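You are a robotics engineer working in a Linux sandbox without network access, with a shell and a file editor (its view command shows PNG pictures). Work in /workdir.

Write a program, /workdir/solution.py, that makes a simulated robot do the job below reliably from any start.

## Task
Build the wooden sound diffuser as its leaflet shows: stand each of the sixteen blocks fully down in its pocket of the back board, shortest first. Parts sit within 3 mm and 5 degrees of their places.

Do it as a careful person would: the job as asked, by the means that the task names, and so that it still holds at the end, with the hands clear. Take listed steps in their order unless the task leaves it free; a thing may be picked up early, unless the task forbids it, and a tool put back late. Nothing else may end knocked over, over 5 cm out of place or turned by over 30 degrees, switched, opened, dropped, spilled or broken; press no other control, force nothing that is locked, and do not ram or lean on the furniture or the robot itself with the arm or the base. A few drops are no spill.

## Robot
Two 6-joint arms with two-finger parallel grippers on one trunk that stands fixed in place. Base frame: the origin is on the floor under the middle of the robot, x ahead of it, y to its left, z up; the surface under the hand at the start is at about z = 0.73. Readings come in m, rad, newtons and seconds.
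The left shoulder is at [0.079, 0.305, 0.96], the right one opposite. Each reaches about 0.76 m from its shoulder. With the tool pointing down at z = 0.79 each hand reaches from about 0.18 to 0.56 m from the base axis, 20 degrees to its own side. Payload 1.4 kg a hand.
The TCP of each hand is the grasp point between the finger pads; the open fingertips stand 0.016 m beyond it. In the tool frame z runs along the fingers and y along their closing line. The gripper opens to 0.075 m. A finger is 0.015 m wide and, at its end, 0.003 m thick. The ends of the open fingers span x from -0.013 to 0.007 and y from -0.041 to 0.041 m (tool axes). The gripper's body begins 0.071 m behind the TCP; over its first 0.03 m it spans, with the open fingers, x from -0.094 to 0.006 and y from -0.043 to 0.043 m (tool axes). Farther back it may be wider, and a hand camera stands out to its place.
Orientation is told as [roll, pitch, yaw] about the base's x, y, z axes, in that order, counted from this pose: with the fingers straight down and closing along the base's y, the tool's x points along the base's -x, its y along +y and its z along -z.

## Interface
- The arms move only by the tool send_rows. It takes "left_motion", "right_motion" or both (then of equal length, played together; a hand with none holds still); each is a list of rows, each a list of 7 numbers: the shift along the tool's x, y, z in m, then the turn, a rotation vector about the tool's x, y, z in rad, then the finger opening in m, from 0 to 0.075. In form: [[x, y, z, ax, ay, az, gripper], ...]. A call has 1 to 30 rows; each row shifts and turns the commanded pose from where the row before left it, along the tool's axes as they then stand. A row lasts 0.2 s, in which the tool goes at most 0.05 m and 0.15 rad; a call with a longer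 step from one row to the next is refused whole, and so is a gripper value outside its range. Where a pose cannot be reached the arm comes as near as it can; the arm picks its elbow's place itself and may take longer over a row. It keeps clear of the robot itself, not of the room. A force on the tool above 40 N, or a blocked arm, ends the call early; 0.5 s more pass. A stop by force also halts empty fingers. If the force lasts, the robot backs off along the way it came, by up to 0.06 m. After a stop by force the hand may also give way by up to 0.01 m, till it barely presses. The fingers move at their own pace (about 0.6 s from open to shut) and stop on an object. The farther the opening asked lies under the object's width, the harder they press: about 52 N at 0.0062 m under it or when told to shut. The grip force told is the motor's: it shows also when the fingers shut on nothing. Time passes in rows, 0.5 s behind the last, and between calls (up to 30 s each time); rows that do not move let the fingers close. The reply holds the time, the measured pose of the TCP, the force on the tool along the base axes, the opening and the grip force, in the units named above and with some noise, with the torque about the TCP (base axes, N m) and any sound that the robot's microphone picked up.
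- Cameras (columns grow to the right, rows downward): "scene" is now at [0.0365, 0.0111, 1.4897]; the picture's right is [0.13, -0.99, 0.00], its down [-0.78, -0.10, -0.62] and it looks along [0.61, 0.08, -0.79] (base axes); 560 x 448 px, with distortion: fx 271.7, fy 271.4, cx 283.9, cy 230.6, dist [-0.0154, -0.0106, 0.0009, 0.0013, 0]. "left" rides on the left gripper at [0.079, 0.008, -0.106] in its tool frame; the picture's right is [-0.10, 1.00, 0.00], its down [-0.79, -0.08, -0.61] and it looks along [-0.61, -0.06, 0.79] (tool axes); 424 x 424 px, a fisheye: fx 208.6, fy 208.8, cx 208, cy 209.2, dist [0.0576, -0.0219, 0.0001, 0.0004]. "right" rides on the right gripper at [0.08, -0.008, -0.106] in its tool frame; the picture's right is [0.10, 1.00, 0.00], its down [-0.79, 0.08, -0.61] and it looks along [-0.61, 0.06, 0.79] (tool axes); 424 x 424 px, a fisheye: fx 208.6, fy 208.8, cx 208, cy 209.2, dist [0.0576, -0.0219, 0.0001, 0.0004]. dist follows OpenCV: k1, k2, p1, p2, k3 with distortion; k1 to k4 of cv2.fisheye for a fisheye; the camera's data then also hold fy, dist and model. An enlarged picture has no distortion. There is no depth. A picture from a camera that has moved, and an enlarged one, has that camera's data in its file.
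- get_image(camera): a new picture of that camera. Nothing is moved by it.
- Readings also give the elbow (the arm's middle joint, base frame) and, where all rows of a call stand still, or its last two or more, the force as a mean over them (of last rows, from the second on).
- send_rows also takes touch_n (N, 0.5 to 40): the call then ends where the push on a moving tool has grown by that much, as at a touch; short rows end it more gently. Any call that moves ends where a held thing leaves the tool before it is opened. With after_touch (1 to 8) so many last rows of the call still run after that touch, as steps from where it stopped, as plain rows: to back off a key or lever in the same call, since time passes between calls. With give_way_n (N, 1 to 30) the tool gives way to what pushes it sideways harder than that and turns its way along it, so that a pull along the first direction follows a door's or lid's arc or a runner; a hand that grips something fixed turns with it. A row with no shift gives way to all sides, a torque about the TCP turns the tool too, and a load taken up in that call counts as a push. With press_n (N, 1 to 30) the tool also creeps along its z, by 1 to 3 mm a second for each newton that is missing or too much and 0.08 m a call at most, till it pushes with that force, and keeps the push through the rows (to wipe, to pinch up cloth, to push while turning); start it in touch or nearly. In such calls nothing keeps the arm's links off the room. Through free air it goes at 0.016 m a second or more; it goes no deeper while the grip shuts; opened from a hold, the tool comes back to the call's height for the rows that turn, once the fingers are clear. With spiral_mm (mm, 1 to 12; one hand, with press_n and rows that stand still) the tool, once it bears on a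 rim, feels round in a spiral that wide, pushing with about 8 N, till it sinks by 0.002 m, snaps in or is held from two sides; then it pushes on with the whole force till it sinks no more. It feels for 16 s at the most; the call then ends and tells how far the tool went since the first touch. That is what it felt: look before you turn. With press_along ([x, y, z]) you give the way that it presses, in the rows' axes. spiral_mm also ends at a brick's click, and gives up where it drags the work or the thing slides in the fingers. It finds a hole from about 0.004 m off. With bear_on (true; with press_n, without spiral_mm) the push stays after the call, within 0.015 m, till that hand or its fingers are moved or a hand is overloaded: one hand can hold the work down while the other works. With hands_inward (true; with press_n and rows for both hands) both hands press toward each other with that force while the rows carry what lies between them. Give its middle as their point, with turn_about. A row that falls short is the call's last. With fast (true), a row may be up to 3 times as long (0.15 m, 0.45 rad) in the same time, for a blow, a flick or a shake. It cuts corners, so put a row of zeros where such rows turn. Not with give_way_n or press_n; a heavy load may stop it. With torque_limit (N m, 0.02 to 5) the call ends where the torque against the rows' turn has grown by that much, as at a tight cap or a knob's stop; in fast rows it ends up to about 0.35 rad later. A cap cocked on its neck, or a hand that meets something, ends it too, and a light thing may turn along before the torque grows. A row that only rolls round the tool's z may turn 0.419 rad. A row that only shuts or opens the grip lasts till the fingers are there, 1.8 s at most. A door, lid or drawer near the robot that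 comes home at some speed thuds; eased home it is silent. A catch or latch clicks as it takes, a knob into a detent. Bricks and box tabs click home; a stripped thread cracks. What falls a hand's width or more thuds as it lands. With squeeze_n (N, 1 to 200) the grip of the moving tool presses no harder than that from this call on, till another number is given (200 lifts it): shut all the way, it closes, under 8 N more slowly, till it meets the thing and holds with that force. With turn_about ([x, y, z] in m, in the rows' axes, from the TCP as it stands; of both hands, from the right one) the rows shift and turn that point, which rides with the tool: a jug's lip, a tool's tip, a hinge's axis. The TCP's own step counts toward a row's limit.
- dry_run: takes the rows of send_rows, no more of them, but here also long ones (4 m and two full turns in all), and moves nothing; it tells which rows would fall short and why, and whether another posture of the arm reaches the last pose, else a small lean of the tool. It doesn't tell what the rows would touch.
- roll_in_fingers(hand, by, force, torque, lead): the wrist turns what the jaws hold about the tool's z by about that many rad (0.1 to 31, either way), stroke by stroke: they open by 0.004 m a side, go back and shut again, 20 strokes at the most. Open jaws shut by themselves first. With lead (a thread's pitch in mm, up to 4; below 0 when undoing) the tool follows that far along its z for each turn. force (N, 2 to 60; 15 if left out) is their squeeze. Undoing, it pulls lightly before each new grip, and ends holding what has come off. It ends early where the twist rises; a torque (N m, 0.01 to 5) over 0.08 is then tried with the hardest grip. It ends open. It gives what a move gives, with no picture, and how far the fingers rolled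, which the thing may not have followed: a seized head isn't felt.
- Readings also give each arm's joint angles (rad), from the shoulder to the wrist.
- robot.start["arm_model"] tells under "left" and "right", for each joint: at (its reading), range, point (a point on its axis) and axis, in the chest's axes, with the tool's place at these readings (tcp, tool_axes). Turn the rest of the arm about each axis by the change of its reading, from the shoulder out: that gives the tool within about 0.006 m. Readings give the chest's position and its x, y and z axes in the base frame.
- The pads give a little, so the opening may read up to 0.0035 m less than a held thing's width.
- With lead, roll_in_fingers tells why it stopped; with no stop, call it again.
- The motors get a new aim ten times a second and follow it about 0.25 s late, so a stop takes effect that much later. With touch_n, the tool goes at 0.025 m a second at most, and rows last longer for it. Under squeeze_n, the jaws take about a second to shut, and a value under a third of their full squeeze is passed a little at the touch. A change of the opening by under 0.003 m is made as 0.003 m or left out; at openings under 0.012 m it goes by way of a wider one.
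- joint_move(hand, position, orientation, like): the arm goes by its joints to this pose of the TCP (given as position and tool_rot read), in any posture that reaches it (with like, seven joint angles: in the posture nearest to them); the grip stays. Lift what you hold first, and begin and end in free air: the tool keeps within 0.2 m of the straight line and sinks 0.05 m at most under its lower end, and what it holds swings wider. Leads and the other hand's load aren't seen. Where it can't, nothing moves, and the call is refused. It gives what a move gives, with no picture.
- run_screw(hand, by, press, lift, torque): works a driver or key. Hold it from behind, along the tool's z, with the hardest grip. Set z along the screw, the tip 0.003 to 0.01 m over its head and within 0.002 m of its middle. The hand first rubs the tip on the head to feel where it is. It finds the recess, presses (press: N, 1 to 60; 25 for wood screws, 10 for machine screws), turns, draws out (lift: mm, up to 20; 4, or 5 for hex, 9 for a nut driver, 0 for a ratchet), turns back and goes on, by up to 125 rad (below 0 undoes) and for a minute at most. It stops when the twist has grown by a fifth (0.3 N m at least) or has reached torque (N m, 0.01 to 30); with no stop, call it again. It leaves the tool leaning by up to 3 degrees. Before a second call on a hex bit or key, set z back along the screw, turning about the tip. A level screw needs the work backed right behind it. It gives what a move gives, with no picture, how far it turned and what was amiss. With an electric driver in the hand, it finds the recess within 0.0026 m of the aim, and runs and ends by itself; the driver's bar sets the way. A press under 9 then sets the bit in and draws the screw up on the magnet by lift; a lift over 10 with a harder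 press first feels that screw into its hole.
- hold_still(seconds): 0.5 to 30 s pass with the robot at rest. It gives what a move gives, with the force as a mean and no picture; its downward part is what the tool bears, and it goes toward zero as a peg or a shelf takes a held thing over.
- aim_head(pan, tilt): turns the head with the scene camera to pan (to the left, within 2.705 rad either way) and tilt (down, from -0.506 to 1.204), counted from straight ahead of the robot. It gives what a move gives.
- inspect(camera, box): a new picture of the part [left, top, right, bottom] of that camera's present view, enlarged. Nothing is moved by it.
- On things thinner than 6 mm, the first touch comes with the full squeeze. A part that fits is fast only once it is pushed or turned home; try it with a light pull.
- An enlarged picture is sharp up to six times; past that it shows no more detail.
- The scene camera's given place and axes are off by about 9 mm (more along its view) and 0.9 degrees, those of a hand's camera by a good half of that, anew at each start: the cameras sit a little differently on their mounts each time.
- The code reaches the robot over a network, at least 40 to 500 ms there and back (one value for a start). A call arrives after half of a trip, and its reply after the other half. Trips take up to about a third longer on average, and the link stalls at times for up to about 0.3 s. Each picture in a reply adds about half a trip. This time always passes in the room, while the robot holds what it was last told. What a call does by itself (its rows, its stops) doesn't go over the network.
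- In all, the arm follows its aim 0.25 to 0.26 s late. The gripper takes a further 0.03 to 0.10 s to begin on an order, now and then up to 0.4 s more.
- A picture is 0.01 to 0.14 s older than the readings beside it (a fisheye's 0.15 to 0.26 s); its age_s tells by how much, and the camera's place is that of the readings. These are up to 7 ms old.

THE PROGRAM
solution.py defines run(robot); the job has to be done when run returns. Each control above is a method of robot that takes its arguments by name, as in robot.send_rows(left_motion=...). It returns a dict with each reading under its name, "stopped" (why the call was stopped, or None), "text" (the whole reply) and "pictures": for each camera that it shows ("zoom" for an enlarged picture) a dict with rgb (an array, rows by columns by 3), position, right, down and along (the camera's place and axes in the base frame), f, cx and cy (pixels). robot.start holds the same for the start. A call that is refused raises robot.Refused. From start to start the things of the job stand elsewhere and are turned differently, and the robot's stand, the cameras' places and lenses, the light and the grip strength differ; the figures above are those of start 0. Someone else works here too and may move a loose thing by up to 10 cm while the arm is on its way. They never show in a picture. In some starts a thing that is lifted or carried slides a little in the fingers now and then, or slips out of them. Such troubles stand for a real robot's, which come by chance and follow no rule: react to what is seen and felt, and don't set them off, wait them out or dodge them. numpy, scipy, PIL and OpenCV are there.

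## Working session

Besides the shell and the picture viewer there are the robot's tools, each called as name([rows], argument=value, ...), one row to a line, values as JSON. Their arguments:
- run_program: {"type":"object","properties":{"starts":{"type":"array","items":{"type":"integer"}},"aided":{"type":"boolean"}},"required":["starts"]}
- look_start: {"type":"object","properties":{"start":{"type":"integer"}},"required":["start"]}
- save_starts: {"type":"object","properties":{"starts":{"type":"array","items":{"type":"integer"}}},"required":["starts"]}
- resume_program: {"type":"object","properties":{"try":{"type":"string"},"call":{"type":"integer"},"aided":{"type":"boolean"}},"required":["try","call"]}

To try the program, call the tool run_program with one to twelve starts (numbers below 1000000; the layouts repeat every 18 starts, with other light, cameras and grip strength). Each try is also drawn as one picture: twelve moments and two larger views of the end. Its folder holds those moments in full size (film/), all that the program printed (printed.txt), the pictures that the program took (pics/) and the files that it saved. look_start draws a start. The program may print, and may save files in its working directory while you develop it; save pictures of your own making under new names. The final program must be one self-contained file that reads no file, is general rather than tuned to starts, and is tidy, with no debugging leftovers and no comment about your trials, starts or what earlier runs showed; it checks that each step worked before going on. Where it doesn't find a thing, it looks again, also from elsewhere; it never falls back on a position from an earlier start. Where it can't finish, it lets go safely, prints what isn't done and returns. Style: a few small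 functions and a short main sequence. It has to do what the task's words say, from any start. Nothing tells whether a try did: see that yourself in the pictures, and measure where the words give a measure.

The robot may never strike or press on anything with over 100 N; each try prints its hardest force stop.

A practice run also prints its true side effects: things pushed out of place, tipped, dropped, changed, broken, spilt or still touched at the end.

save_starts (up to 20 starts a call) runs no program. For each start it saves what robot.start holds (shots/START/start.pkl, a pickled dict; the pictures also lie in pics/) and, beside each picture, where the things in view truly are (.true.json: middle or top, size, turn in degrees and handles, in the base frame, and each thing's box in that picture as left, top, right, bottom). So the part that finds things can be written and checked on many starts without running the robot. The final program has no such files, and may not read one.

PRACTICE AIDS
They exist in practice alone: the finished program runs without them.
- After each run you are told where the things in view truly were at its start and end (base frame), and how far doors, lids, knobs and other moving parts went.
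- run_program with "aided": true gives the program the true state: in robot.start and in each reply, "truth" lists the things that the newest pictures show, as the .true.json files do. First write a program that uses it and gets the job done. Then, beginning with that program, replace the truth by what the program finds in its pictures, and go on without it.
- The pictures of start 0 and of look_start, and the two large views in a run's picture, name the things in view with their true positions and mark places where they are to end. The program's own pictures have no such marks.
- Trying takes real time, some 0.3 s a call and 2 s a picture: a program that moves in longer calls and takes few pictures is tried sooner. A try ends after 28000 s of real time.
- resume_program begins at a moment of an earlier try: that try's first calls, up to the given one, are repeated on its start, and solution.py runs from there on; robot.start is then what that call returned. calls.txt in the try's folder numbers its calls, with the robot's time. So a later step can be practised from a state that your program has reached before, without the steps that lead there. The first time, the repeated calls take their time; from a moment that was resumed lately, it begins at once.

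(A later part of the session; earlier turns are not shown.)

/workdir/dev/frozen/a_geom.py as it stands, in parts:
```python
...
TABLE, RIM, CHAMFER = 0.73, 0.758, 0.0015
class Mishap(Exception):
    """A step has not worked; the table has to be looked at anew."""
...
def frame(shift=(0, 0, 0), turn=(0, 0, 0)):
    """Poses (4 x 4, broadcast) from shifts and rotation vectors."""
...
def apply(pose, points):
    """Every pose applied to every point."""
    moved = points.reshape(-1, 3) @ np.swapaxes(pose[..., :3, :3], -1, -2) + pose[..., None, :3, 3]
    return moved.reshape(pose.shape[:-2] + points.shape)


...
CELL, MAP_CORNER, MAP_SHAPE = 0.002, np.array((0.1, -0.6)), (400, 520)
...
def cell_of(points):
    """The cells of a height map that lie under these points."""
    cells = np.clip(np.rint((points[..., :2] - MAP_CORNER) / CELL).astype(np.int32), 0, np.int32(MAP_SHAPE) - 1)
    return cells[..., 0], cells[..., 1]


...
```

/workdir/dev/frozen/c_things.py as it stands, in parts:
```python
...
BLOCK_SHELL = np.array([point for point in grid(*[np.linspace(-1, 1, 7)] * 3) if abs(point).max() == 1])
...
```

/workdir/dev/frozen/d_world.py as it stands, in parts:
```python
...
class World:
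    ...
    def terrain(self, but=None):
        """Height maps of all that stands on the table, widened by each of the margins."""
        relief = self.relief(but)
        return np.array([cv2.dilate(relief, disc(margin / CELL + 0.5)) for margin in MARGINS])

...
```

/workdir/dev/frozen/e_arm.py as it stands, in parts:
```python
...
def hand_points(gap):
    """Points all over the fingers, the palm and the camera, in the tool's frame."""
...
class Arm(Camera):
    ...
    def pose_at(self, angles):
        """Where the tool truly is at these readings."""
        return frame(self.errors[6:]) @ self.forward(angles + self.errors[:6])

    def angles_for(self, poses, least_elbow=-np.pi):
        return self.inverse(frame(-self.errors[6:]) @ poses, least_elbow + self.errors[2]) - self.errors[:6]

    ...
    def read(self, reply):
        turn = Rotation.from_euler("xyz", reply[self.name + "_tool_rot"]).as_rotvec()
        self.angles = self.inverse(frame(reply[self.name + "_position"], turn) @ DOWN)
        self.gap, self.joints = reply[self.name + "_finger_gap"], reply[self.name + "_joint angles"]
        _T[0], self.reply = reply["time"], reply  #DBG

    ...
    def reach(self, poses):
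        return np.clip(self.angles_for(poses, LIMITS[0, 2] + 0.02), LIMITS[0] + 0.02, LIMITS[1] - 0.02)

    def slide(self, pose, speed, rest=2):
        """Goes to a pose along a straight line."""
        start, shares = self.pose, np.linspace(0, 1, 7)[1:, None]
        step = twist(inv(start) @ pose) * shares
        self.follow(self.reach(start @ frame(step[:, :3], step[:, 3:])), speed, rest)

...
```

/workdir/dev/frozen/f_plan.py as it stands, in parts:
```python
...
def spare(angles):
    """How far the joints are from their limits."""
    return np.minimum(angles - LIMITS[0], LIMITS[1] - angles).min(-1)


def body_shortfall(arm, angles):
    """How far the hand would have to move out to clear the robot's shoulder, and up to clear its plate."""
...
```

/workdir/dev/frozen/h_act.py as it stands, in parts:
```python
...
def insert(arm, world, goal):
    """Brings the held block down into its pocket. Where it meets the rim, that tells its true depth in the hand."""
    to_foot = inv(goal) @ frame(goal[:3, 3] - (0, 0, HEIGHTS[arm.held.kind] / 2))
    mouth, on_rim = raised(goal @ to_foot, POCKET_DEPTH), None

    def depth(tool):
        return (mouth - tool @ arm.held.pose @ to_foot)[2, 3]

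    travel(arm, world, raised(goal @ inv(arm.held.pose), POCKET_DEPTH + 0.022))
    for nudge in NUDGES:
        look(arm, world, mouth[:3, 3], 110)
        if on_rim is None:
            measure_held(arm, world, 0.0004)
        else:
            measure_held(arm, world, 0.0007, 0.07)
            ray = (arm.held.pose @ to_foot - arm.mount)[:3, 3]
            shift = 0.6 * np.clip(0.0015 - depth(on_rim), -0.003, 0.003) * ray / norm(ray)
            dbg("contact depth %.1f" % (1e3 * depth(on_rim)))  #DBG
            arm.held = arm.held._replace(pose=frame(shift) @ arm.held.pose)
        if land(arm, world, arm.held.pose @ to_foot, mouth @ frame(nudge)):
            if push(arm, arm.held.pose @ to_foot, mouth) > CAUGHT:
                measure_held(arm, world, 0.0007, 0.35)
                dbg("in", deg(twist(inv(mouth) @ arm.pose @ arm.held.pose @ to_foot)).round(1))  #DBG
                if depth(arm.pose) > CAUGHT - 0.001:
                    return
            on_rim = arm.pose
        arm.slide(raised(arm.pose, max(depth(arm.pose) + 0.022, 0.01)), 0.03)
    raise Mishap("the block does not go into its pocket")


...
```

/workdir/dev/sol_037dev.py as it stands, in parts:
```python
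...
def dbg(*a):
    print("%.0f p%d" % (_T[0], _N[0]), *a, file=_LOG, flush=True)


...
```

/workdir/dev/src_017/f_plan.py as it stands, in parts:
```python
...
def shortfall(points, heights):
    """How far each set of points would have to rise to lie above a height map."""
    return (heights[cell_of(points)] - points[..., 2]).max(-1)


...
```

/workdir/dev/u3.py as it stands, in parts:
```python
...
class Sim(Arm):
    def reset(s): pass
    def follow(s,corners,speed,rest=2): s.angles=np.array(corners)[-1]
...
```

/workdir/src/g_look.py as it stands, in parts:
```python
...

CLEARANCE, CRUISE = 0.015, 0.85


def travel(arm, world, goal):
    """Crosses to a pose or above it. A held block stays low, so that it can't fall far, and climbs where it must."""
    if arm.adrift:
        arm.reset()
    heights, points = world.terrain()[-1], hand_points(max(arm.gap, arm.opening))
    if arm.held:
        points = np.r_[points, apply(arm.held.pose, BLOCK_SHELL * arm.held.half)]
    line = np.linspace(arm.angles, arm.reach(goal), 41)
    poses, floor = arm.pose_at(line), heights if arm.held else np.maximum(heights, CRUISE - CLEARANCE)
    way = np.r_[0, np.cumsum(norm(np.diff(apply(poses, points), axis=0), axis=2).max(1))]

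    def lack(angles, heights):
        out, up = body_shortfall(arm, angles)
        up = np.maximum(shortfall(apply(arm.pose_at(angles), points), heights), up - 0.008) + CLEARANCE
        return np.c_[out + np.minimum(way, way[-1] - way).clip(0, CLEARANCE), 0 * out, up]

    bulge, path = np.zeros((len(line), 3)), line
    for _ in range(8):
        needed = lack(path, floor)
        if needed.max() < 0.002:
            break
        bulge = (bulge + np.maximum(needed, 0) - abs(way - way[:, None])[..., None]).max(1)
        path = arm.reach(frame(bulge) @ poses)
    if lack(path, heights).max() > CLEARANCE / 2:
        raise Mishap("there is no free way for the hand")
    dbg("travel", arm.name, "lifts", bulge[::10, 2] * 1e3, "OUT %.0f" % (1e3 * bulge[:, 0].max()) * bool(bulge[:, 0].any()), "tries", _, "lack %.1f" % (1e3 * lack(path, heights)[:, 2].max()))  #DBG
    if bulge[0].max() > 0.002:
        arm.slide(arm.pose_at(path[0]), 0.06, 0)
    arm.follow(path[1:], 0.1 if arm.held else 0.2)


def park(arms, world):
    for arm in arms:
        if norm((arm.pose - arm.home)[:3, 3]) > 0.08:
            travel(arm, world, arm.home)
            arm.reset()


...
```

```bash
cd /workdir && cat src/a_geom.py src/d_world.py
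```

```text
"""Builds the skyline diffuser: sixteen blocks, shortest first, into the pockets that the leaflet shows."""
import contextlib
import copy
import functools
import itertools
from collections import namedtuple

import cv2
import numpy as np
from numpy.linalg import inv, norm
from scipy.optimize import linear_sum_assignment
from scipy.spatial.transform import Rotation

NAMES = ("pale", "orange", "teal", "dark")
HEIGHTS = (0.03, 0.05, 0.07, 0.09)
WIDTH, PITCH, POCKET, BOARD_HALF, POCKET_DEPTH = 0.04, 0.045, 0.041, 0.104, 0.0125
TABLE, RIM, CHAMFER = 0.73, 0.758, 0.0015


class Mishap(Exception):
    """A step has not worked; the table has to be looked at anew."""


# ---------------------------------------------------------------- geometry

def frame(shift=(0, 0, 0), turn=(0, 0, 0)):
    """Poses (4 x 4, broadcast) from shifts and rotation vectors."""
    shift, turn = np.broadcast_arrays(np.array(shift, float), np.array(turn, float))
    pose = np.tile(np.eye(4), shift.shape[:-1] + (1, 1))
    pose[..., :3, :3] = Rotation.from_rotvec(turn.reshape(-1, 3).copy()).as_matrix().reshape(shift.shape + (3,))
    pose[..., :3, 3] = shift
    return pose


def twist(pose):
    return np.r_[pose[:3, 3], Rotation.from_matrix(pose[:3, :3]).as_rotvec()]


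def apply(pose, points):
    """Every pose applied to every point."""
    moved = points.reshape(-1, 3) @ np.swapaxes(pose[..., :3, :3], -1, -2) + pose[..., None, :3, 3]
    return moved.reshape(pose.shape[:-2] + points.shape)


def grid(*axes):
    return np.stack(np.meshgrid(*axes, indexing="ij"), -1).reshape(-1, len(axes))


def yawed(angles):
    return frame(turn=np.multiply.outer(angles, (0, 0, 1)))


def square(centre, half):
    corners = np.array([(-1, -1, 0), (1, -1, 0), (1, 1, 0), (-1, 1, 0)]) * half + centre
    return np.stack([corners, np.roll(corners, -1, 0)], 1)


def pieces(edges, count):
    """Cuts each edge into short pieces."""
    t = ((np.arange(count)[:, None] + (0.15, 0.85)) / count)[..., None]
    return (edges[:, None, None, 0] * (1 - t) + edges[:, None, None, 1] * t).reshape(-1, 2, 3)


def raised(poses, rise):
    return frame(np.multiply.outer(rise, (0, 0, 1))) @ poses


Box = namedtuple("Box", "pose half")
CORNERS = grid((-1, 1), (-1, 1), (-1, 1))
CUBE_EDGES = np.array([(a, b) for a, b in itertools.combinations(CORNERS, 2) if (a != b).sum() == 1])
DOWN = frame(turn=(0, np.pi, 0))
POCKETS = grid(np.linspace(1.5, -1.5, 4) * PITCH, np.linspace(1.5, -1.5, 4) * PITCH, [0])
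RIM_EDGES = np.concatenate([pieces(square(centre, POCKET / 2), 3) for centre in POCKETS]
                           + [pieces(square(0, BOARD_HALF), 12)])
RIM_SIGNS = np.r_[np.ones(192), np.zeros(48)]
PLATE_EDGE, PLATE_TOP, PLATE_UNDERSIDE = 0.162, 0.86, 0.79
ROBOT_PLATE = Box(frame((PLATE_EDGE - 0.195, 0, PLATE_TOP - 0.035)), np.array((0.2, 0.4, 0.037)))
CELL, MAP_CORNER, MAP_SHAPE = 0.002, np.array((0.1, -0.6)), (400, 520)


def grown(boxes, margin):
    return [Box(box.pose, box.half + margin) for box in boxes]


def inside(points, box):
    return (abs(apply(inv(box.pose), points)) < box.half).all(-1)


def disc(radius):
    return cv2.getStructuringElement(cv2.MORPH_ELLIPSE, (2 * int(radius) + 1,) * 2)


def cell_of(points):
    """The cells of a height map that lie under these points."""
    cells = np.clip(np.rint((points[..., :2] - MAP_CORNER) / CELL).astype(np.int32), 0, np.int32(MAP_SHAPE) - 1)
    return cells[..., 0], cells[..., 1]


def rule_out(cells, pose, radius):
    cv2.circle(cells, tuple(map(int, cell_of(pose[:3, 3])[::-1])), int(radius / CELL), 0, -1)


def stamp(heights, boxes):
    """Raises a height map to the tops of these boxes."""
    for box in boxes:
        for axis in np.nonzero(abs(box.pose[2, :3]) > 0.05)[0]:
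            spans = [np.linspace(-half, half, int(1600 * half) + 2) for half in box.half]
            spans[axis] = [np.sign(box.pose[2, axis]) * box.half[axis]]
            points = apply(box.pose, grid(*spans))
            np.maximum.at(heights, cell_of(points), points[:, 2])
    return heights


def shortfall(points, heights):
    """How far each set of points would have to rise to lie above a height map."""
    return (heights[cell_of(points)] - points[..., 2]).max(-1)


# ---------------------------------------------------------------- what is known of the table

MARGINS = np.array((0.002, 0.004, 0.006, 0.008, 0.012, 0.016))
FITTINGS = [Box(frame((x, y, TABLE - RIM)), np.array((0.022, 0.022, 0.01)))
            for x, y in grid((-0.113, 0.095), (-0.095, 0.095))]
FITTINGS.append(Box(frame((-0.112, 0, TABLE - RIM)), np.array((0.01, BOARD_HALF, 0.016))))
SEATED_SLACK = (0.001, 0.001, 0.002, 0.01, 0.01, 0.02)


def hull(spots):
    """A map of the cells that lie between these spots."""
    return cv2.fillConvexPoly(np.zeros(MAP_SHAPE, np.uint8), cv2.convexHull(np.c_[cell_of(np.array(spots))[::-1]]), 1)


def stereo_heights(left, right, middle, boxes):
    """A height map of all but these boxes, from the depths at which three pictures taken side by side agree."""
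    eye, steps = middle.pose[:3, 3], np.arange(200) * CELL
    spots = (grid(steps - 0.03, steps - 0.2, [TABLE]) + eye * (1, 1, 0)).reshape(200, 200, 3)
    tone, shares, costs = middle.sample(middle.tone, middle.pixels(spots)), 1 / np.linspace(0.3, 1.7, 81), []
    for share in shares:
        misses = (view.sample(view.tone, view.pixels(eye + share * (spots - eye))) - tone for view in (left, right))
        cost = sum(np.minimum(norm(miss - 0.7 * cv2.blur(miss, (25, 25)), axis=2), 2.5) for miss in misses)
        costs.append(cv2.GaussianBlur(cost, (0, 0), 1.5))
    costs = np.array(costs)
    points = eye + shares[costs.argmin(0), None] * (spots - eye)
    standing = costs[shares > 0.97].min(0) - costs.min(0) > 0.5
    points = points[standing & middle.shows(spots, grown(boxes, 0.008)) & left.shows(points) & right.shows(points)]
    heights = np.full(MAP_SHAPE, TABLE, np.float32)
    np.maximum.at(heights, cell_of(points), points[:, 2] + 0.005)  # glass reaches higher than it shows
    return cv2.medianBlur(heights, 5)


class World:
    """The board, the leaflet and the blocks, in a frame in which the board lies level."""

    def __init__(self, board, leaflet):
        self.board, self.leaflet = board, leaflet
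        self.slab = Box(board @ frame((0, 0, -0.0145)), np.array((BOARD_HALF, BOARD_HALF, 0.014)))
        self.loose, self.lost, self.seated, self.trusted, self.pattern = [], [], {}, set(), None
        self.area = board[:2, 3, None] + (-0.4, 0.4)  # where blocks are sought
        self.field, self.sought = None, None  # where blocks may be set down; what was last sought in vain
        self.before, self.earlier = None, []  # the head's last picture with all blocks accounted for, and these
        self.wide, self.change = None, None  # the head's newest picture, and where it differs from that one
        self.counted, self.upset = False, False  # whether all blocks were accounted for once; whether a move failed
        self.bare = stamp(np.full(MAP_SHAPE, TABLE, np.float32),
                          [self.slab, leaflet] + [Box(board @ box.pose, box.half) for box in FITTINGS])
        floors = apply(board, POCKETS[:, None] + grid(*[np.linspace(-0.02, 0.02, 31)] * 2, [0]))
        self.bare[cell_of(floors)] = RIM - POCKET_DEPTH
        self.ground, self.mapped = self.bare, False  # the same with other people's things; whether that is up to date

    def blocks(self, but=None):
        return [block for block in [*self.seated.values(), *self.loose] if block is not but]

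    def boxes(self, but=None):
        return [self.slab, self.leaflet, ROBOT_PLATE] + self.blocks(but)

    def point(self, offset):
        return self.board[:3, 3] + offset

    def forget(self, block):
        self.loose = [other for other in self.loose if other is not block]

    def lose(self, block):
        dbg("LOST", NAMES[block.kind], block.pose[:3, 3])  #DBG
        self.forget(block)
        self.lost.append(block)

    def mistrust(self):
        """Has the blocks that are due sought anew, whether the picture has changed or not."""
        for block in [block for block in self.loose if block.kind == self.due()]:
            self.lose(block)
        self.counted, self.sought = False, None

    def compare(self, wide):
        self.before = self.before or wide
        self.wide, self.change = wide, wide.change(self.before)

    def changed(self, block):
        """Whether the head's picture has changed at a block's place, or can't tell."""
        skin = apply(block.pose, BLOCK_SKIN * block.half)
        skin = skin[self.wide.shows(skin, self.boxes(block)[1:])]
        return len(skin) < 20 or self.wide.sample(self.change, self.wide.pixels(skin)).mean() > 0.2

    def believes(self, sighting):
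        """A find counts where such a block stood or the picture has changed, unless three there have proved false."""
        def count_near(blocks):
            return sum(b.kind == block.kind and norm((b.pose - block.pose)[:3, 3]) < 0.02 for b in blocks)

        block = sighting.block
        return (convincing(sighting, self.blocks(), 0.004) and count_near(self.lost) < 3
                and (count_near(self.earlier) or self.changed(block) or is_flat(block) and not self.counted))

    def credit(self, sighting):
        """Ranks rival fits. A stubby block looks much the same lying, but is unlikely to have fallen over by itself."""
        return sighting.score + is_upright(sighting.block) * (0.02 if self.upset else 0.15)

    def lacking(self):
        """How many blocks of each kind are not accounted for."""
        return {kind: count for kind in (3, 2, 1, 0) if (count := 4 - sum(b.kind == kind for b in self.blocks())) > 0}

    def vacant(self, kind):
        return [pocket for pocket in range(16) if self.pattern[pocket] == kind and pocket not in self.seated]

    def due(self):
        return min(kind for kind in range(4) if self.vacant(kind))

    def seat(self, pocket):
        """The block that belongs in a pocket, as it stands there."""
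        kind = self.pattern[pocket]
        return make_block(kind, self.board @ frame(POCKETS[pocket] + (0, 0, HEIGHTS[kind] / 2 - POCKET_DEPTH)))

    def relief(self, but=None):
        return stamp(self.ground.copy(), self.blocks(but))

    def terrain(self, but=None):
        """Height maps of all that stands on the table, widened by each of the margins."""
        relief = self.relief(but)
        return np.array([cv2.dilate(relief, disc(margin / CELL + 0.5)) for margin in MARGINS])

    def landmarks(self, view, hiding):
        """The known edges that should be in view, and their signs."""
        rims = apply(self.board, RIM_EDGES)
        shown = view.shows(rims, self.boxes()[1:] + hiding).all(1)
        edges = np.concatenate([rims[shown]] + [apply(block.pose, outline(view, block, self.boxes(block) + hiding))
                                                for block in self.blocks()])
        return edges, np.r_[RIM_SIGNS[shown], np.zeros(len(edges) - shown.sum())]

    def refind(self, view, block, hiding):
        """A loose block as a picture shows it."""
        boxes = self.boxes(block) + hiding
        again = refit(view, block, boxes)
        if again.score < LIKELY and (wider := refit_widely(view, block, boxes)).score > LIKELY:
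            again = wider
        return again if is_flat(block) else settle(view, again.block, boxes, self.relief(block))

    def follow(self, view, blocks, hiding, within=0):
        """Fits those of these blocks anew that are in view and off by so much. Gives the ones that seem to be gone."""
        gone = []
        for block in [block for block in blocks if len(outline(view, block, self.boxes(block) + hiding)) >= 18]:
            again = self.refind(view, block, hiding)
            if again.shown > 0.55 and again.score < DOUBTFUL:
                dbg("doubt", NAMES[block.kind], block.pose[:3, 3], "%.2f %.2f" % again[1:3])  #DBG
                gone.append(block)
            elif again.shown > 0.55 and apart(again.block, block) > within:
                self.forget(block)
                self.loose.append(again.block)
        return gone

    def verdict(self, view, pocket, hiding):
        """1 if the picture shows the right block fully down in a pocket, -1 if it shows that it isn't, else 0."""
        seat = self.seated[pocket]
        seen = refit(view, seat, self.boxes(seat) + hiding, SEATED_SLACK)
        tops = [apply(block.pose, block.half * (0, 0, 1)) for block in (seat, seen.block)]
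        shift = norm(view.pixels(tops[0]) - view.pixels(tops[1])) / view.scale(tops[0])
        _LAST.setdefault("review", []).append("%d:%.2f/%.2f/%.1f" % (pocket, seen.edges, seen.shown, shift * 1e3))  #DBG
        least, most = (0.4, 0.0045) if pocket in self.trusted else (0.55, 0.003)
        if seen.shown < 0.4:
            return 0
        return 1 if seen.edges > 0.65 and shift < 0.0025 else -1 if seen.edges < least or shift > most else 0

    def suspects(self, view, kind, area, hiding):
        weight = self.change if view is self.wide else 1
        return suspects(view, kind, area, self.boxes()[1:] + hiding, self.relief(), weight)

    def admit(self, block):
        """Takes in a block that was found, as loose unless it stands in a pocket of its kind."""
        dbg("FOUND", NAMES[block.kind], block.pose[:3, 3], block.pose[2, :3])  #DBG
        for pocket in self.vacant(block.kind):
            if norm((block.pose - self.seat(pocket).pose)[:3, 3]) < 0.004 and is_upright(block):
                self.seated[pocket] = self.seat(pocket)
                return
        self.loose.append(block)
        self.mapped = False
```

```bash
cd /workdir && cat src/e_arm.py; diff dev/src_040/g_look.py src/g_look.py
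```

```text
# ---------------------------------------------------------------- the arms

LINKS = np.array([(0, 0, 0), (0.02, 0, 0), (0, 0, 0.264), (0.245, 0, 0.06), (0, 0, -0.074), (0, 0, 0)])
AXES = np.eye(3)[[2, 1, 1, 1, 0, 2]]
TOOL = frame((-0.044, 0, -0.1663)) @ DOWN
LIMITS = np.array([(-1.7, -1.53, -0.95, -3.1, -1.53, -2.05), (1.7, 2.05, 1.48, -0.035, 1.53, 2.05)])
FRICTION = np.array((0.008, 0.017, 0.014, 0.010, 0.009, 0.010))
WRIST_LEAD = np.array((0, 0, 0, 0.55, 0.55, 0.55))
APPROACH, SHOULDER = np.array((0, 0, 0, -1, 1, 1)), np.eye(6)[1]
FINGER = np.array([(0.016, -0.009, 0.003), (0.002, -0.018, 0.005), (-0.016, -0.033, 0.010),
                   (-0.030, -0.053, 0.018), (-0.045, -0.080, 0.032), (-0.070, -0.097, 0.036)])  # z, back, thickness
FINGER_LINES = np.array([[(6, 0, 15.5), (-4.5, 0, 15.5)], [(-4.5, 0, 15.5), (-16, 0, 3.5)],
                         [(-16, 0, 3.5), (-23, 0, -6)], [(7, 6.3, -7), (7, 2.6, 13.5)],
                         [(7, 11, -21), (7, 6.3, -7)]]) / 1000
PALM = Box(frame((-0.044, 0, -0.085)), np.array((0.052, 0.045, 0.025)))


def pointing(point, yaw, lean):
    """A tool pose that points down, leaning forward by so many degrees."""
    return frame(point, (0, 0, np.radians(yaw))) @ frame(turn=(0, -np.radians(lean), 0)) @ DOWN


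@functools.lru_cache(64)
def hand_points(gap):
    """Points all over the fingers, the palm and the camera, in the tool's frame."""
    z = np.r_[np.arange(0.016, -0.03, -0.005), np.arange(-0.034, -0.071, -0.009)]
    back, thick = (np.interp(-z, -FINGER[:, 0], FINGER[:, i]) for i in (1, 2))
    fingers = [np.c_[0.0075 + share * (back - 0.0075), side * (gap / 2 + face * thick), z]
               for side, face, share in grid((-1, 1), (0, 1), np.linspace(0, 1, 5))]
    palm = apply(PALM.pose, grid(np.linspace(-1, 1, 6), np.linspace(-1, 1, 5), (-1, 1)) * PALM.half)
    camera = grid(np.linspace(0.072, 0.106, 3), np.linspace(-0.024, 0.024, 4), (-0.109, -0.141))
    stalk = grid((0.02, 0.037, 0.055), (-0.015, 0.015), [-0.12])
    return np.concatenate([*fingers, palm, camera, stalk])


def hand_boxes(pose, gap):
    """Boxes that hold the fingers and the palm: what hides the table from the hand's camera."""
    boxes = [Box(frame(((back + 0.008) / 2, side * (gap + thick) / 2, (front + z) / 2)),
                 np.array((0.008 - back, thick + 0.001, front - z)) / 2)
             for (front, _, _), (z, back, thick) in zip(FINGER, FINGER[1:]) for side in (-1, 1)]
    return [Box(pose @ box.pose, box.half) for box in boxes + [PALM]]


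class Arm(Camera):
    """One arm. Its joints' offsets are learnt from pictures and their friction from readings."""

    def __init__(self, robot, name):
        super().__init__(robot, name)
        self.side = 1 if name == "left" else -1
        self.root = np.array((0.06, 0.3 * self.side, 0.96))
        self.home = pointing((0.27, 0.45, 1.0), 20, 0) if name == "left" else pointing((0.25, -0.52, 1.0), -30, 0)
        self.errors, self.doubt = np.zeros(9), np.diag(np.r_[[0.025] * 6, [0.015] * 3] ** 2)
        self.bias, self.friction = np.zeros(6), FRICTION
        self.read(robot.start)
        self.aims, self.adrift, self.opening, self.held = self.angles, False, 0.075, None
        self.mount = inv(self.pose) @ View(self.lens).pose
        self.source, self.failures = None, []  # where the held block was; tool poses at which something went wrong

    def forward(self, angles):
        pose = frame(self.root)
        for i in range(6):
            pose = pose @ frame(LINKS[i], np.multiply.outer(angles[..., i], AXES[i]))
        return pose @ TOOL

    def inverse(self, poses, least_elbow=-np.pi):
        wrist = poses @ inv(TOOL)
        x, y, z = np.moveaxis(wrist[..., :3, 3] - self.root, -1, 0)
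        swing = np.arctan2(y, x)
        turn = yawed(-swing) @ wrist
        pitch = np.arctan2(turn[..., 0, 2], turn[..., 2, 2])
        out, up = np.hypot(x, y) - 0.02 + 0.074 * np.sin(pitch), z + 0.074 * np.cos(pitch)
        upper, fore = norm(LINKS[2]), norm(LINKS[3])
        kink = np.arctan2(LINKS[3, 0], LINKS[3, 2])
        bend = np.arccos(np.clip((out ** 2 + up ** 2 - upper ** 2 - fore ** 2) / (2 * upper * fore), -1, 1))
        bend = np.maximum(bend, least_elbow + kink)
        shoulder = np.arctan2(out, up) - np.arctan2(fore * np.sin(bend), upper + fore * np.cos(bend))
        elbow = bend - kink
        return np.stack([swing, shoulder, elbow, pitch - shoulder - elbow,
                         -np.arcsin(turn[..., 1, 2].clip(-1, 1)), np.arctan2(turn[..., 1, 0], turn[..., 1, 1])], -1)

    def pose_at(self, angles):
        """Where the tool truly is at these readings."""
        return frame(self.errors[6:]) @ self.forward(angles + self.errors[:6])

    def angles_for(self, poses, least_elbow=-np.pi):
        return self.inverse(frame(-self.errors[6:]) @ poses, least_elbow + self.errors[2]) - self.errors[:6]

    @property
    def pose(self):
        return self.pose_at(self.angles)

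    @property
    def eye(self):
        return self.pose @ self.mount

    def rates(self, point):
        """How a point that rides with the tool shifts and turns as each joint turns."""
        moves = self.pose_at(self.angles + 1e-5 * np.eye(6)) @ inv(self.pose)
        return np.array([np.r_[apply(move, point) - point, twist(move)[3:]] for move in moves]).T / 1e-5

    def learn(self, pose):
        """Takes in where a picture has shown the tool to be."""
        self.doubt += np.diag(np.r_[[0.004] * 6, [0.0005] * 3] ** 2)
        for _ in range(2):
            rates = np.c_[self.rates(self.pose[:3, 3]), np.eye(6, 3)]
            miss = np.r_[(pose - self.pose)[:3, 3], twist(pose @ inv(self.pose))[3:]]
            noise = np.diag(np.repeat((1e-4, 5e-4), 3) ** 2)
            gain = self.doubt @ rates.T @ inv(rates @ self.doubt @ rates.T + noise)
            self.errors += gain @ miss
        self.doubt -= gain @ rates @ self.doubt

    def read(self, reply):
        turn = Rotation.from_euler("xyz", reply[self.name + "_tool_rot"]).as_rotvec()
        self.angles = self.inverse(frame(reply[self.name + "_position"], turn) @ DOWN)
        self.gap, self.joints = reply[self.name + "_finger_gap"], reply[self.name + "_joint angles"]
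        _T[0], self.reply = reply["time"], reply  #DBG

    def rows(self, aims):
        """Rows that take the commanded pose through these joint angles."""
        rows, start = [], self.forward(self.aims)
        for goal in self.forward(np.array(aims)):
            step = twist(inv(start) @ goal)
            for left in range(int(max(norm(step[:3]) / 0.049, norm(step[3:]) / 0.148)) + 1, 0, -1):
                step = twist(inv(start) @ goal) / left
                start = start @ frame(step[:3], step[3:])
                rows.append([*map(float, step), float(self.opening)])
        return rows

    def send(self, aims):
        rows, self.aims = self.rows(aims), aims[-1]
        dropped = spill(self, rows)  #DBG
        for first in range(0, len(rows), 30):
            reply = self.robot.send_rows(**{self.name + "_motion": rows[first:first + 30]})
            self.read(reply)
            if "short" in reply["text"]: dbg("SHORT", [l for l in reply["text"].splitlines() if "short" in l][0][:200])  #DBG
            self.adrift |= "out of reach" in reply["text"]
            if reply["stopped"]:
                self.halt(reply["stopped"])
        if dropped: raise Mishap("test drop")  #DBG

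    def halt(self, reason):
        self.aims = self.angles + self.bias
        self.reset()
        raise Mishap(reason)

    def reset(self):
        """Makes the commanded pose known again: it shifts where a call ends early or falls short."""
        self.adrift, pose = False, self.forward(self.aims)
        turn = Rotation.from_matrix((pose @ DOWN)[:3, :3]).as_euler("xyz")
        before = self.pose  #DBG
        try:
            self.read(self.robot.joint_move(hand=self.name, position=pose[:3, 3].tolist(), orientation=turn.tolist(),
                                            like=[float(angle) for angle in self.joints]))
        except self.robot.Refused:  # the hand is too near the robot's body
            self.drive([self.reach(frame((0.015, 0, 0.005)) @ self.pose)], 2)
            raise
        dbg("RESET", deg(twist(inv(before) @ self.pose)).round(1))  #DBG

    def drive(self, path, rest):
        """Goes through joint angles, a row for each, leading each joint by what its friction holds it back."""
        moves = np.diff([self.angles, *path], axis=0)
        senses = np.sign(moves) * (abs(moves) > 1e-4)
        aims = path + self.bias + self.friction * senses + WRIST_LEAD * np.r_[moves[1:], np.zeros((1, 6))]
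        self.send([*aims] + [aims[-1]] * rest)
        if VERBOSE: dbg("drive", self.name, len(aims), "err mm", (self.pose - self.pose_at(path[-1]))[:3, 3] * 1e3, "mrad", (self.angles - path[-1]) * 1e3, "sense", senses[-1], "lag", (aims[-1] - self.angles) * 1e3)  #DBG
        return senses[-1], path[-1] - self.angles

    def follow(self, corners, speed, rest=2):
        """Goes through these joint angles at an even speed."""
        corners = np.array([self.angles, *corners])
        poses = self.forward(corners)
        steps = np.array([twist(step) for step in inv(poses[:-1]) @ poses[1:]])
        way = np.r_[0, np.cumsum(np.maximum(norm(steps[:, :3], axis=1), 0.3 * norm(steps[:, 3:], axis=1)) + 1e-9)]
        marks = np.r_[min(way[-1] / 9, 0.001), np.linspace(0, way[-1], int(way[-1] / (0.2 * speed)) + 2)[1:]]
        senses, miss = self.drive(np.array([np.interp(marks, way, joint) for joint in corners.T]).T, rest)
        if rest and abs(miss).max() > 0.04: dbg("MISS", miss)  #DBG
        if rest and abs(miss).max() > 0.12:
            self.halt("the arm does not get where it was sent")
        if rest and abs(miss).max() < 0.025:
            lesson = 0.2 * miss.clip(-0.006, 0.006) * abs(senses)
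            self.bias += lesson
            self.friction = np.clip(self.friction + senses * lesson, FRICTION / 2, FRICTION * 1.7)

    def holds(self):
        return bool(self.held) and WIDTH - 0.003 < self.gap < 2 * abs(self.held.pose[1, :3]) @ self.held.half + 0.002

    def reach(self, poses):
        return np.clip(self.angles_for(poses, LIMITS[0, 2] + 0.02), LIMITS[0] + 0.02, LIMITS[1] - 0.02)

    def slide(self, pose, speed, rest=2):
        """Goes to a pose along a straight line."""
        start, shares = self.pose, np.linspace(0, 1, 7)[1:, None]
        step = twist(inv(start) @ pose) * shares
        self.follow(self.reach(start @ frame(step[:, :3], step[:, 3:])), speed, rest)

    def trim(self, miss, within):
        """Clears a miss in x, y and yaw by the wrist alone. Joints stick, so each try backs off and comes again."""
        aims = self.angles + self.bias
        aims += (self.aims - aims) * (0.5, 1, 0.5, 0, 0, 0) + self.friction * APPROACH
        stroke = APPROACH * (2 * FRICTION + 0.013)
        for attempt in range(8):
            error, point = miss()
            if VERBOSE: dbg("trim miss", error * 1e3)  #DBG
            if norm(error * (1, 1, 0.03)) < within * (1 + attempt / 5):
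                break
            turns = np.linalg.solve(self.rates(point)[[0, 1, 5], 3:], error).clip(-0.06, 0.06)
            aims[3:] += turns * (1 if attempt < 2 else 0.7)
            self.send([aims + share * stroke for share in (-1, -1, -1, 0.45, -0.3, -0.3, -0.3)])
        dbg("trim", attempt, miss()[0] * 1e3)  #DBG
        if norm(miss()[0] * (1, 1, 0.03)) > 0.006:
            self.halt("the hand can't be lined up")

    def grip(self, opening):
        self.opening = opening
        self.drive([self.angles], 4)

    def boxes(self, held=True):
        """The hand and what it holds."""
        load = [Box(self.pose @ self.held.pose, self.held.half + 0.002)] if self.held and held else []
        return hand_boxes(self.pose, self.gap) + load
52c52
< SWEEPS = (((0.3, 0.16, 0.94), -70, 0), ((0.26, 0.3, 0.94), -30, 0), ((0.45, 0.14, 0.94), -20, 15),
---
> SWEEPS = (((0.3, 0.16, 0.94), -70, 0), ((0.3, 0.25, 0.9), -20, -25), ((0.45, 0.14, 0.94), -20, 15),
143c143
<     """Brings the nearer hand above a spot. Gives that arm and its picture."""
---
>     """Brings the nearer hand above a spot, looking past the robot's plate. Gives that arm and its picture."""
146,147c146,147
<     lean = np.interp(spot[0], (0.45, 0.62), (10, 45))
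<     aim = pointing((max(spot[0], 0.25) + 0.045, spot[1], RIM), yaw * arm.side, lean)
---
>     lean = np.interp(spot[0], (0.21, 0.25, 0.45, 0.62), (-25, 10, 10, 45))
>     aim = pointing((max(spot[0], 0.21) + 0.045, spot[1], RIM), yaw * arm.side, lean)
156a157,158
>     for spot in [block.pose[:3, 3] for block in world.lost if block.kind == kind][-1:]:
>         yield *look_down(arms, world, spot), spot[:2, None] + (-0.12, 0.12)
```

```bash
cd /workdir/dev && cat c1all && cat c8.py && cat dsum && cat dsum_out.txt | tail -20 && nproc
```

```text
#!/bin/bash
export OMP_NUM_THREADS=1
timeout 560 python ${1:-c1.py} 0 1 2 3 4 5 6 7 8 > o1.txt 2>&1 & timeout 560 python ${1:-c1.py} 9 10 11 12 13 14 15 16 17 > o2.txt 2>&1; wait; cat o1.txt o2.txt
from h import *
# offline: travel feasibility for every planned move and sweep
class Sim(Arm):
    def reset(s): pass
    def follow(s,corners,speed,rest=2): s.log.append(np.array(corners)); s.angles=np.array(corners)[-1]
import h
def _d(*a):
    if any(isinstance(x,str) and x.startswith('OUT') for x in a): print('   ',*a)

for s in map(int,sys.argv[1:]):
    W,_=true_world(s); arms=[Sim(Fake(s),n) for n in ('left','right')]; out=[]; rel=0
    for a in arms: a.log=[]; a.angles=a.reach(a.home)
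    if 0:
        for ((x,y,z),yaw,lean),a in itertools.product(SWEEPS,arms):
            g=pointing((x,y*a.side+W.board[1,3],z),yaw*a.side,lean); travel(a,W,g); print(a.name,x,y,deg(twist(inv(g)@a.pose)).round(0),round(spare(a.angles),2))
        park(arms,W)
    for a in arms:
        for spot,yaw,lean in BOARD_VIEWS:
            g=pointing(W.point(np.multiply(spot,(1,a.side,1))),yaw*a.side,lean); travel(a,W,g); e=norm((g-a.pose)[:3,3])
            if e>.02 and spot[2]<.175: out.append('cal%s%d:%d'%(a.name[0],yaw,e*1e3))
        park(arms,W)
    t0=time.time()
    while W.loose:
        m=next_move(arms,W,rel<4); a=m.arm; a.opening=a.gap=.056
        try:
            travel(a,W,backed(m.block.pose@m.grasp,.05)); z1=a.pose[2,3]; l1=lean_of(a.pose)-lean_of(m.block.pose@m.grasp)
            W.forget(m.block); a.held=m.block._replace(pose=inv(m.grasp)); a.angles=a.reach(backed(m.block.pose@m.grasp,.03)); a.opening=0; a.gap=.039
            travel(a,W,raised(m.goal@m.grasp,.0345 if m.pocket is not None else .02)); foot=(a.pose_at(a.log[-1])@a.held.pose)[:,2,3]-HEIGHTS[m.block.kind]/2
            e=norm((a.pose@a.held.pose-m.goal)[:2,3])
            out.append('!%.0f'%(e*1e3) if e>.001 else '.')
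            a.held=None; a.angles=a.reach(backed(m.goal@m.grasp,.04)); a.opening=a.gap=.056
            if m.pocket is None: rel+=1; W.loose.append(m.block._replace(pose=m.goal))
            else: rel=0; W.seated[m.pocket]=W.seat(m.pocket)
            park(arms,W)
        except Mishap as e: out.append('MISHAP %s'%e); print(a.name,bool(a.held),a.angles,a.pose[:3,3],a.reach(m.block.pose@m.grasp),a.reach(m.goal@m.grasp),m.block.pose[:3,3],m.goal[:3,3]); break
    print(s,' '.join(out),'%.0fs'%(time.time()-t0),flush=True)
#!/bin/bash
# dsum NAME... : one drop-model run per patch file, each into its own output
export OMP_NUM_THREADS=1
for p in "$@"; do PATCH=$p.py python drop.py $(seq 0 17) > drop_$p.txt 2>&1
awk -v p=$p '$1~/^[0-9]+$/{k++;n+=$2;t+=$3;a+=$4;b+=$5;c+=$6} END{print p,k,"layouts; moves",n,"time",t/k,"floor",a/k,"clutter",b/k,"plate",c/k}' drop_$p.txt; done
pv1 18 layouts; moves 313 time 61.5556 floor 2.58333 clutter 0.15 plate 0.161111
pv5 18 layouts; moves 313 time 63.1667 floor 2.13889 clutter 0.161111 plate 0.0833333
pv2 18 layouts; moves 313 time 61.8333 floor 1.62222 clutter 0.122222 plate 0.111111
pv25 18 layouts; moves 313 time 66 floor 1.68889 clutter 0.0833333 plate 0.133333
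2
```

```bash
cd /workdir/dev && cat drop.py && cat h.py && ls frozen
```

```text
from hf import *
import mujoco,os
if os.environ.get('PATCH'): exec(open(os.environ['PATCH']).read())
class Sim(Arm):
    def reset(s): pass
    def follow(s,corners,speed,rest=2): s.log+=[s.angles,*np.array(corners)]; s.angles=np.array(corners)[-1]
def q(P): x=Rotation.from_matrix(P[:3,:3]).as_quat(); return np.r_[x[3],x[:3]]
def S(v): return ' '.join('%.5f'%x for x in v)
def model(W,block):
    b=W.board[:3,3]; g=lambda B,n='': f'<geom {n} type="box" pos="{S(B.pose[:3,3])}" quat="{S(q(B.pose))}" size="{S(B.half)}"/>'
    x=g(Box(frame((b[0]-.185+.4,b[1]+.3-.7,TABLE-.1)),np.array((.4,.7,.1))))+g(W.slab)+g(W.leaflet)+g(ROBOT_PLATE)+''.join(g(s) for s in W.seated.values())
    hi=(W.ground-W.bare)>.02; G=np.where(hi,W.ground,0); n=0
    for i in range(0,400,8):
        for j in range(0,520,8):
            if hi[i:i+8,j:j+8].mean()>.5:
                z=np.median(G[i:i+8,j:j+8][hi[i:i+8,j:j+8]]); c=MAP_CORNER+CELL*np.array((i+4,j+4))
                if -.45<c[1]-b[1]<-.25 and abs(c[0]-b[0])<.25: x+=g(Box(frame((*c,(z+TABLE)/2)),np.array((.008,.008,(z-TABLE)/2))),f'name="c{n}"'); n+=1
    for B in [block]+W.loose: x+=f'<body pos="{S(B.pose[:3,3])}" quat="{S(q(B.pose))}"><freejoint/><geom type="box" size="{S(B.half-.0005)}" density="500"/></body>'
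    m=mujoco.MjModel.from_xml_string(f'<mujoco><option timestep="0.001"/><default><geom friction="{os.environ.get("MU",0.5)}" solref="{os.environ.get("SR","0.006 0.6")}"/></default><worldbody>{x}</worldbody></mujoco>')
    return m,np.array([m.geom(i).name.startswith('c') for i in range(m.ngeom)])
rng=np.random.default_rng(0)
def drops(W,block,poses,n=40):
    steps=np.array([twist(s) for s in inv(poses[:-1])@poses[1:]]); t=np.r_[0,np.cumsum(np.maximum(norm(steps[:,:3],axis=1),.3*norm(steps[:,3:],axis=1))+1e-9)]/.1
    m,clutter=model(W,block); d=mujoco.MjData(m); out=[]
    for at in (np.arange(n)+.5)/n*t[-1]:
        i=np.searchsorted(t,at)-1; P=poses[i]@frame(*np.split(steps[i]*(at-t[i])/(t[i+1]-t[i]),2)); v=(poses[i+1]-poses[i])[:3,3]/(t[i+1]-t[i])
        mujoco.mj_resetData(m,d); P=P@frame(rng.normal(0,.002,3),rng.normal(0,.06,3)); d.qpos[:7]=np.r_[P[:3,3],q(P)]; d.qvel[:6]=np.r_[v+rng.normal(0,.03,3),rng.normal(0,1.5,3)]; hit=vmax=0
        for k in range(60):
            mujoco.mj_step(m,d,20); vmax=max(vmax,norm(d.qvel[:2])); hit|=bool(d.ncon and clutter[d.contact.geom].any())
            Z=d.qpos.reshape(-1,7)
            if Z[:,2].min()<.68 or k>12 and abs(d.qvel).max()<.02: break
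        if vmax<1.2: out.append((Z[:,2].min()<.72,hit,Z[0,0]<.175 and Z[0,2]>.72))
    return t[-1],np.mean(out or [(0,0,0)],0)
if __name__=='__main__':
  for s in map(int,sys.argv[1:]):
    W,_=true_world(s); arms=[Sim(Fake(s),n) for n in ('left','right')]; out=[]; rel=0; R=[]
    if 'init' in globals(): init(W)
    for a in arms: a.log=[]; a.angles=a.reach(a.home)
    while W.loose:
        m=next_move(arms,W,rel<4); a=m.arm; a.opening=a.gap=.056
        travel(a,W,backed(m.block.pose@m.grasp,.05))
        W.forget(m.block); a.held=m.block._replace(pose=inv(m.grasp)); a.angles=a.reach(backed(m.block.pose@m.grasp,.03)); a.opening=0; a.gap=.039; a.log=[]
        travel(a,W,raised(m.goal@m.grasp,.0345 if m.pocket is not None else .02))
        T,r=drops(W,m.block,a.pose_at(np.array(a.log))@a.held.pose); R.append((T,*r))
        if r.sum()>.1: out.append('%s%s(%.2f,%.2f):%d/%d/%d'%('potd'[m.block.kind],'*'*(m.pocket is None),*(m.block.pose-W.board)[:2,3],*(r*100)))
        a.held=None; a.angles=a.reach(backed(m.goal@m.grasp,.04)); a.opening=a.gap=.056
        if m.pocket is None: rel+=1; W.loose.append(m.block._replace(pose=m.goal))
        else: rel=0; W.seated[m.pocket]=W.seat(m.pocket)
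        park(arms,W)
    R=np.array(R); print(s,len(R),'%.0f'%R[:,0].sum(),*('%.1f'%x for x in 100*R[:,0]@R[:,1:]/R[:,0].sum()),' '.join(out),flush=True)
import sys,glob,pickle,time,numpy as np,cv2
np.set_printoptions(precision=3,suppress=True,linewidth=200)
exec(''.join(open(f).read() for f in sorted(glob.glob('/workdir/src/[a-y]_*.py'))))
def load(s): return pickle.load(open(glob.glob(f'/workdir/runs/00[89]_start{s}/log.pkl')[0],'rb'))
def truth(s):
    import json
    T=json.load(open(f'/workdir/shots/{s}/pics/000_scene.true.json'))['things']+[t for l in load(s) for t in (l[3] or [])]
    out={}
    for t in T: out[tuple(t['centre'])]=(NAMES.index(t['name'].split()[0]),frame(t['centre'],(0,0,np.radians(t['yaw']))))
    return list(out.values())
def draw(v,items,sc=2):
    im=np.ascontiguousarray(cv2.resize((255*(v.rgb/255.)**0.7).astype(np.uint8),None,fx=sc,fy=sc,interpolation=cv2.INTER_CUBIC))
    for P,col in items:
        for a,b in (v.pixels(P)+0.5)*sc-0.5: cv2.line(im,tuple(int(x) for x in a*16),tuple(int(x) for x in b*16),col,1,cv2.LINE_AA,4)
    return im[...,::-1]
def sheet(name,ims,cols):
    ims=list(ims); ims+=[ims[0]*0]*(-len(ims)%cols)
    cv2.imwrite(f'/workdir/dev/{name}.png',np.vstack([np.hstack(ims[i:i+cols]) for i in range(0,len(ims),cols)]))
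def deg(t): return np.r_[t[:3]*1e3,np.degrees(t[3:])]
def dbg(*a): pass
_T=[0]; _N=[0]; _LAST={}
def show(*a): pass
class Fake:
    def __init__(s,n): s.start=pickle.load(open(f'/workdir/shots/{n}/start.pkl','rb'))
def true_world(s):
    TC=pickle.load(open('/workdir/dev/truecam.pkl','rb')); g,leaf=pickle.load(open('/workdir/dev/grounds.pkl','rb'))[s]
    B=TC[s][1].copy(); B[2,3]=RIM; W=World(B,Box(*leaf)); W.ground=np.maximum(W.ground,g).astype(np.float32); W.loose=[make_block(k,M) for k,M in truth(s)]; W.pattern=['POTD'.index(c) for c in 'DOTPPTDOTPODODPT']
    W.field=hull([b.pose[:2,3] for b in W.loose])
    return W,[Arm(Fake(s),n) for n in ('left','right')]
def lean_of(P): return np.degrees(np.arcsin(np.clip(-P[2,0],-1,1)))
def pics(run):
    import json
    out=[None]
    for f in sorted(glob.glob(f'/workdir/runs/{run}/pics/*zoom.json'),key=lambda f:int(f.split('/')[-1].split('_')[0])):
        d=json.load(open(f)); d['rgb']=cv2.imread(f[:-4]+'png')[...,::-1]; out.append(d)
    return out
def mount_of(p,name,s=0):
    A=Arm(Fake(s),name); v=View(p); v.pose=A.mount.copy(); sp=np.arange(-.02,.021,.002); L=pieces(FINGER_LINES+(0,.0375,0),4)
    pose,score=v.locate(np.r_[L,L*(1,-1,1)],frame(grid(sp,sp,sp)),np.repeat((.006,.001),3),.003)
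    return inv(pose)@A.mount
QUARTERS=yawed(np.arange(4)*np.pi/2)
a_geom.py
b_view.py
c_things.py
d_world.py
e_arm.py
f_plan.py
g_look.py
h_act.py
z_main.py
```

```bash
cd /workdir/dev && cp -r ../src src_045 && python - <<'EOF'
s=open('../src/g_look.py').read()
p='../src/f_plan.py'
import glob
for f in sorted(glob.glob('../src/*.py')):
    if 'def travel' in open(f).read(): p=f
print(p)
s=open(p).read()
a=s.index('CLEARANCE, CRUISE ='); b=s.index('def park(')
new='''CLEARANCE, CRUISE = 0.015, 0.85
BOWS = np.outer((-0.12, 0.12, -0.25, 0.25, -0.4, 0.4), np.sin(np.linspace(0, np.pi, 41)) ** 0.7)


def cleared(arm, line, heights):
    """A way through joint angles, lifted on ramps over all that is in it. None if the arm can't clear it."""
    points = hand_points(max(arm.gap, arm.opening))
    if arm.held:
        points = np.r_[points, apply(arm.held.pose, BLOCK_SHELL * arm.held.half)]
    poses, floor = arm.pose_at(line), heights if arm.held else np.maximum(heights, CRUISE - CLEARANCE)
    way = np.r_[0, np.cumsum(norm(np.diff(apply(poses, points), axis=0), axis=2).max(1))]

    def lack(angles, heights):
        out, up = body_shortfall(arm, angles)
        up = np.maximum(shortfall(apply(arm.pose_at(angles), points), heights), up - 0.008) + CLEARANCE
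        return np.c_[out + np.minimum(way, way[-1] - way).clip(0, CLEARANCE), 0 * out, up]

    bulge, path = np.zeros((len(line), 3)), line
    for _ in range(8):
        needed = lack(path, floor)
        if needed.max() < 0.002:
            break
        bulge = (bulge + np.maximum(needed, 0) - abs(way - way[:, None])[..., None]).max(1)
        path = arm.reach(frame(bulge) @ poses)
    return path if lack(path, heights).max() <= CLEARANCE / 2 else None


def hazard(arm, world, path):
    """Rates a way for the held block: the longer, the higher and the nearer to the edge of the kit, the worse."""
    spots = (arm.pose_at(path) @ arm.held.pose)[:, :3, 3]
    inward = CELL * cv2.distanceTransform(world.field, cv2.DIST_L2, 5)[cell_of(spots)]
    falls = (spots[:, 2] - arm.held.half.min() - TABLE) * np.exp(-inward / 0.08)
    return falls[1:] @ norm(np.diff(spots, axis=0), axis=1)


def travel(arm, world, goal):
    """Crosses to a pose or above it. A held block stays low, so that it can't fall far, and may go round things."""
    if arm.adrift:
        arm.reset()
    lines, heights = [np.linspace(arm.angles, arm.reach(goal), 41)], world.terrain()[-1]
    if arm.held:
        poses = arm.pose_at(lines[0])
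        bowed = frame(BOWS[..., None] * np.cross((poses[-1] - poses[0])[:3, 3], (0, 0, 1))) @ poses
        lines += [line for line in arm.angles_for(bowed) if spare(line).min() > 0.03]
    paths = [path for line in lines if (path := cleared(arm, line, heights)) is not None]
    if not paths:
        raise Mishap("there is no free way for the hand")
    path = min(paths, key=lambda path: hazard(arm, world, path)) if arm.held else paths[0]
    dbg("travel", arm.name, "choice", [p is path for p in paths].index(True), "of", len(paths), "z", arm.pose_at(path[::10])[:, 2, 3] * 1e3)  #DBG
    if norm((arm.pose_at(path[0]) - arm.pose)[:3, 3]) > 0.002:
        arm.slide(arm.pose_at(path[0]), 0.06, 0)
    arm.follow(path[1:], 0.1 if arm.held else 0.2)


'''
open(p,'w').write(s[:a]+new+s[b:])
open('pv3.py','w').write(new)
open('pv4.py','w').write(new.replace('arm.held.half.min()','HEIGHTS[arm.held.kind] / 2').replace('falls[1:] @ norm(np.diff(spots, axis=0), axis=1)','falls.mean() * norm(np.diff(spots, axis=0), axis=1).sum() ** 0.5'))
EOF
time (MU=0.6 SR="0.006 0.3" timeout 570 ./dsum pv3)
```

```text
../src/g_look.py
real	9m30.004s
user	0m0.004s
sys	0m0.006s
```

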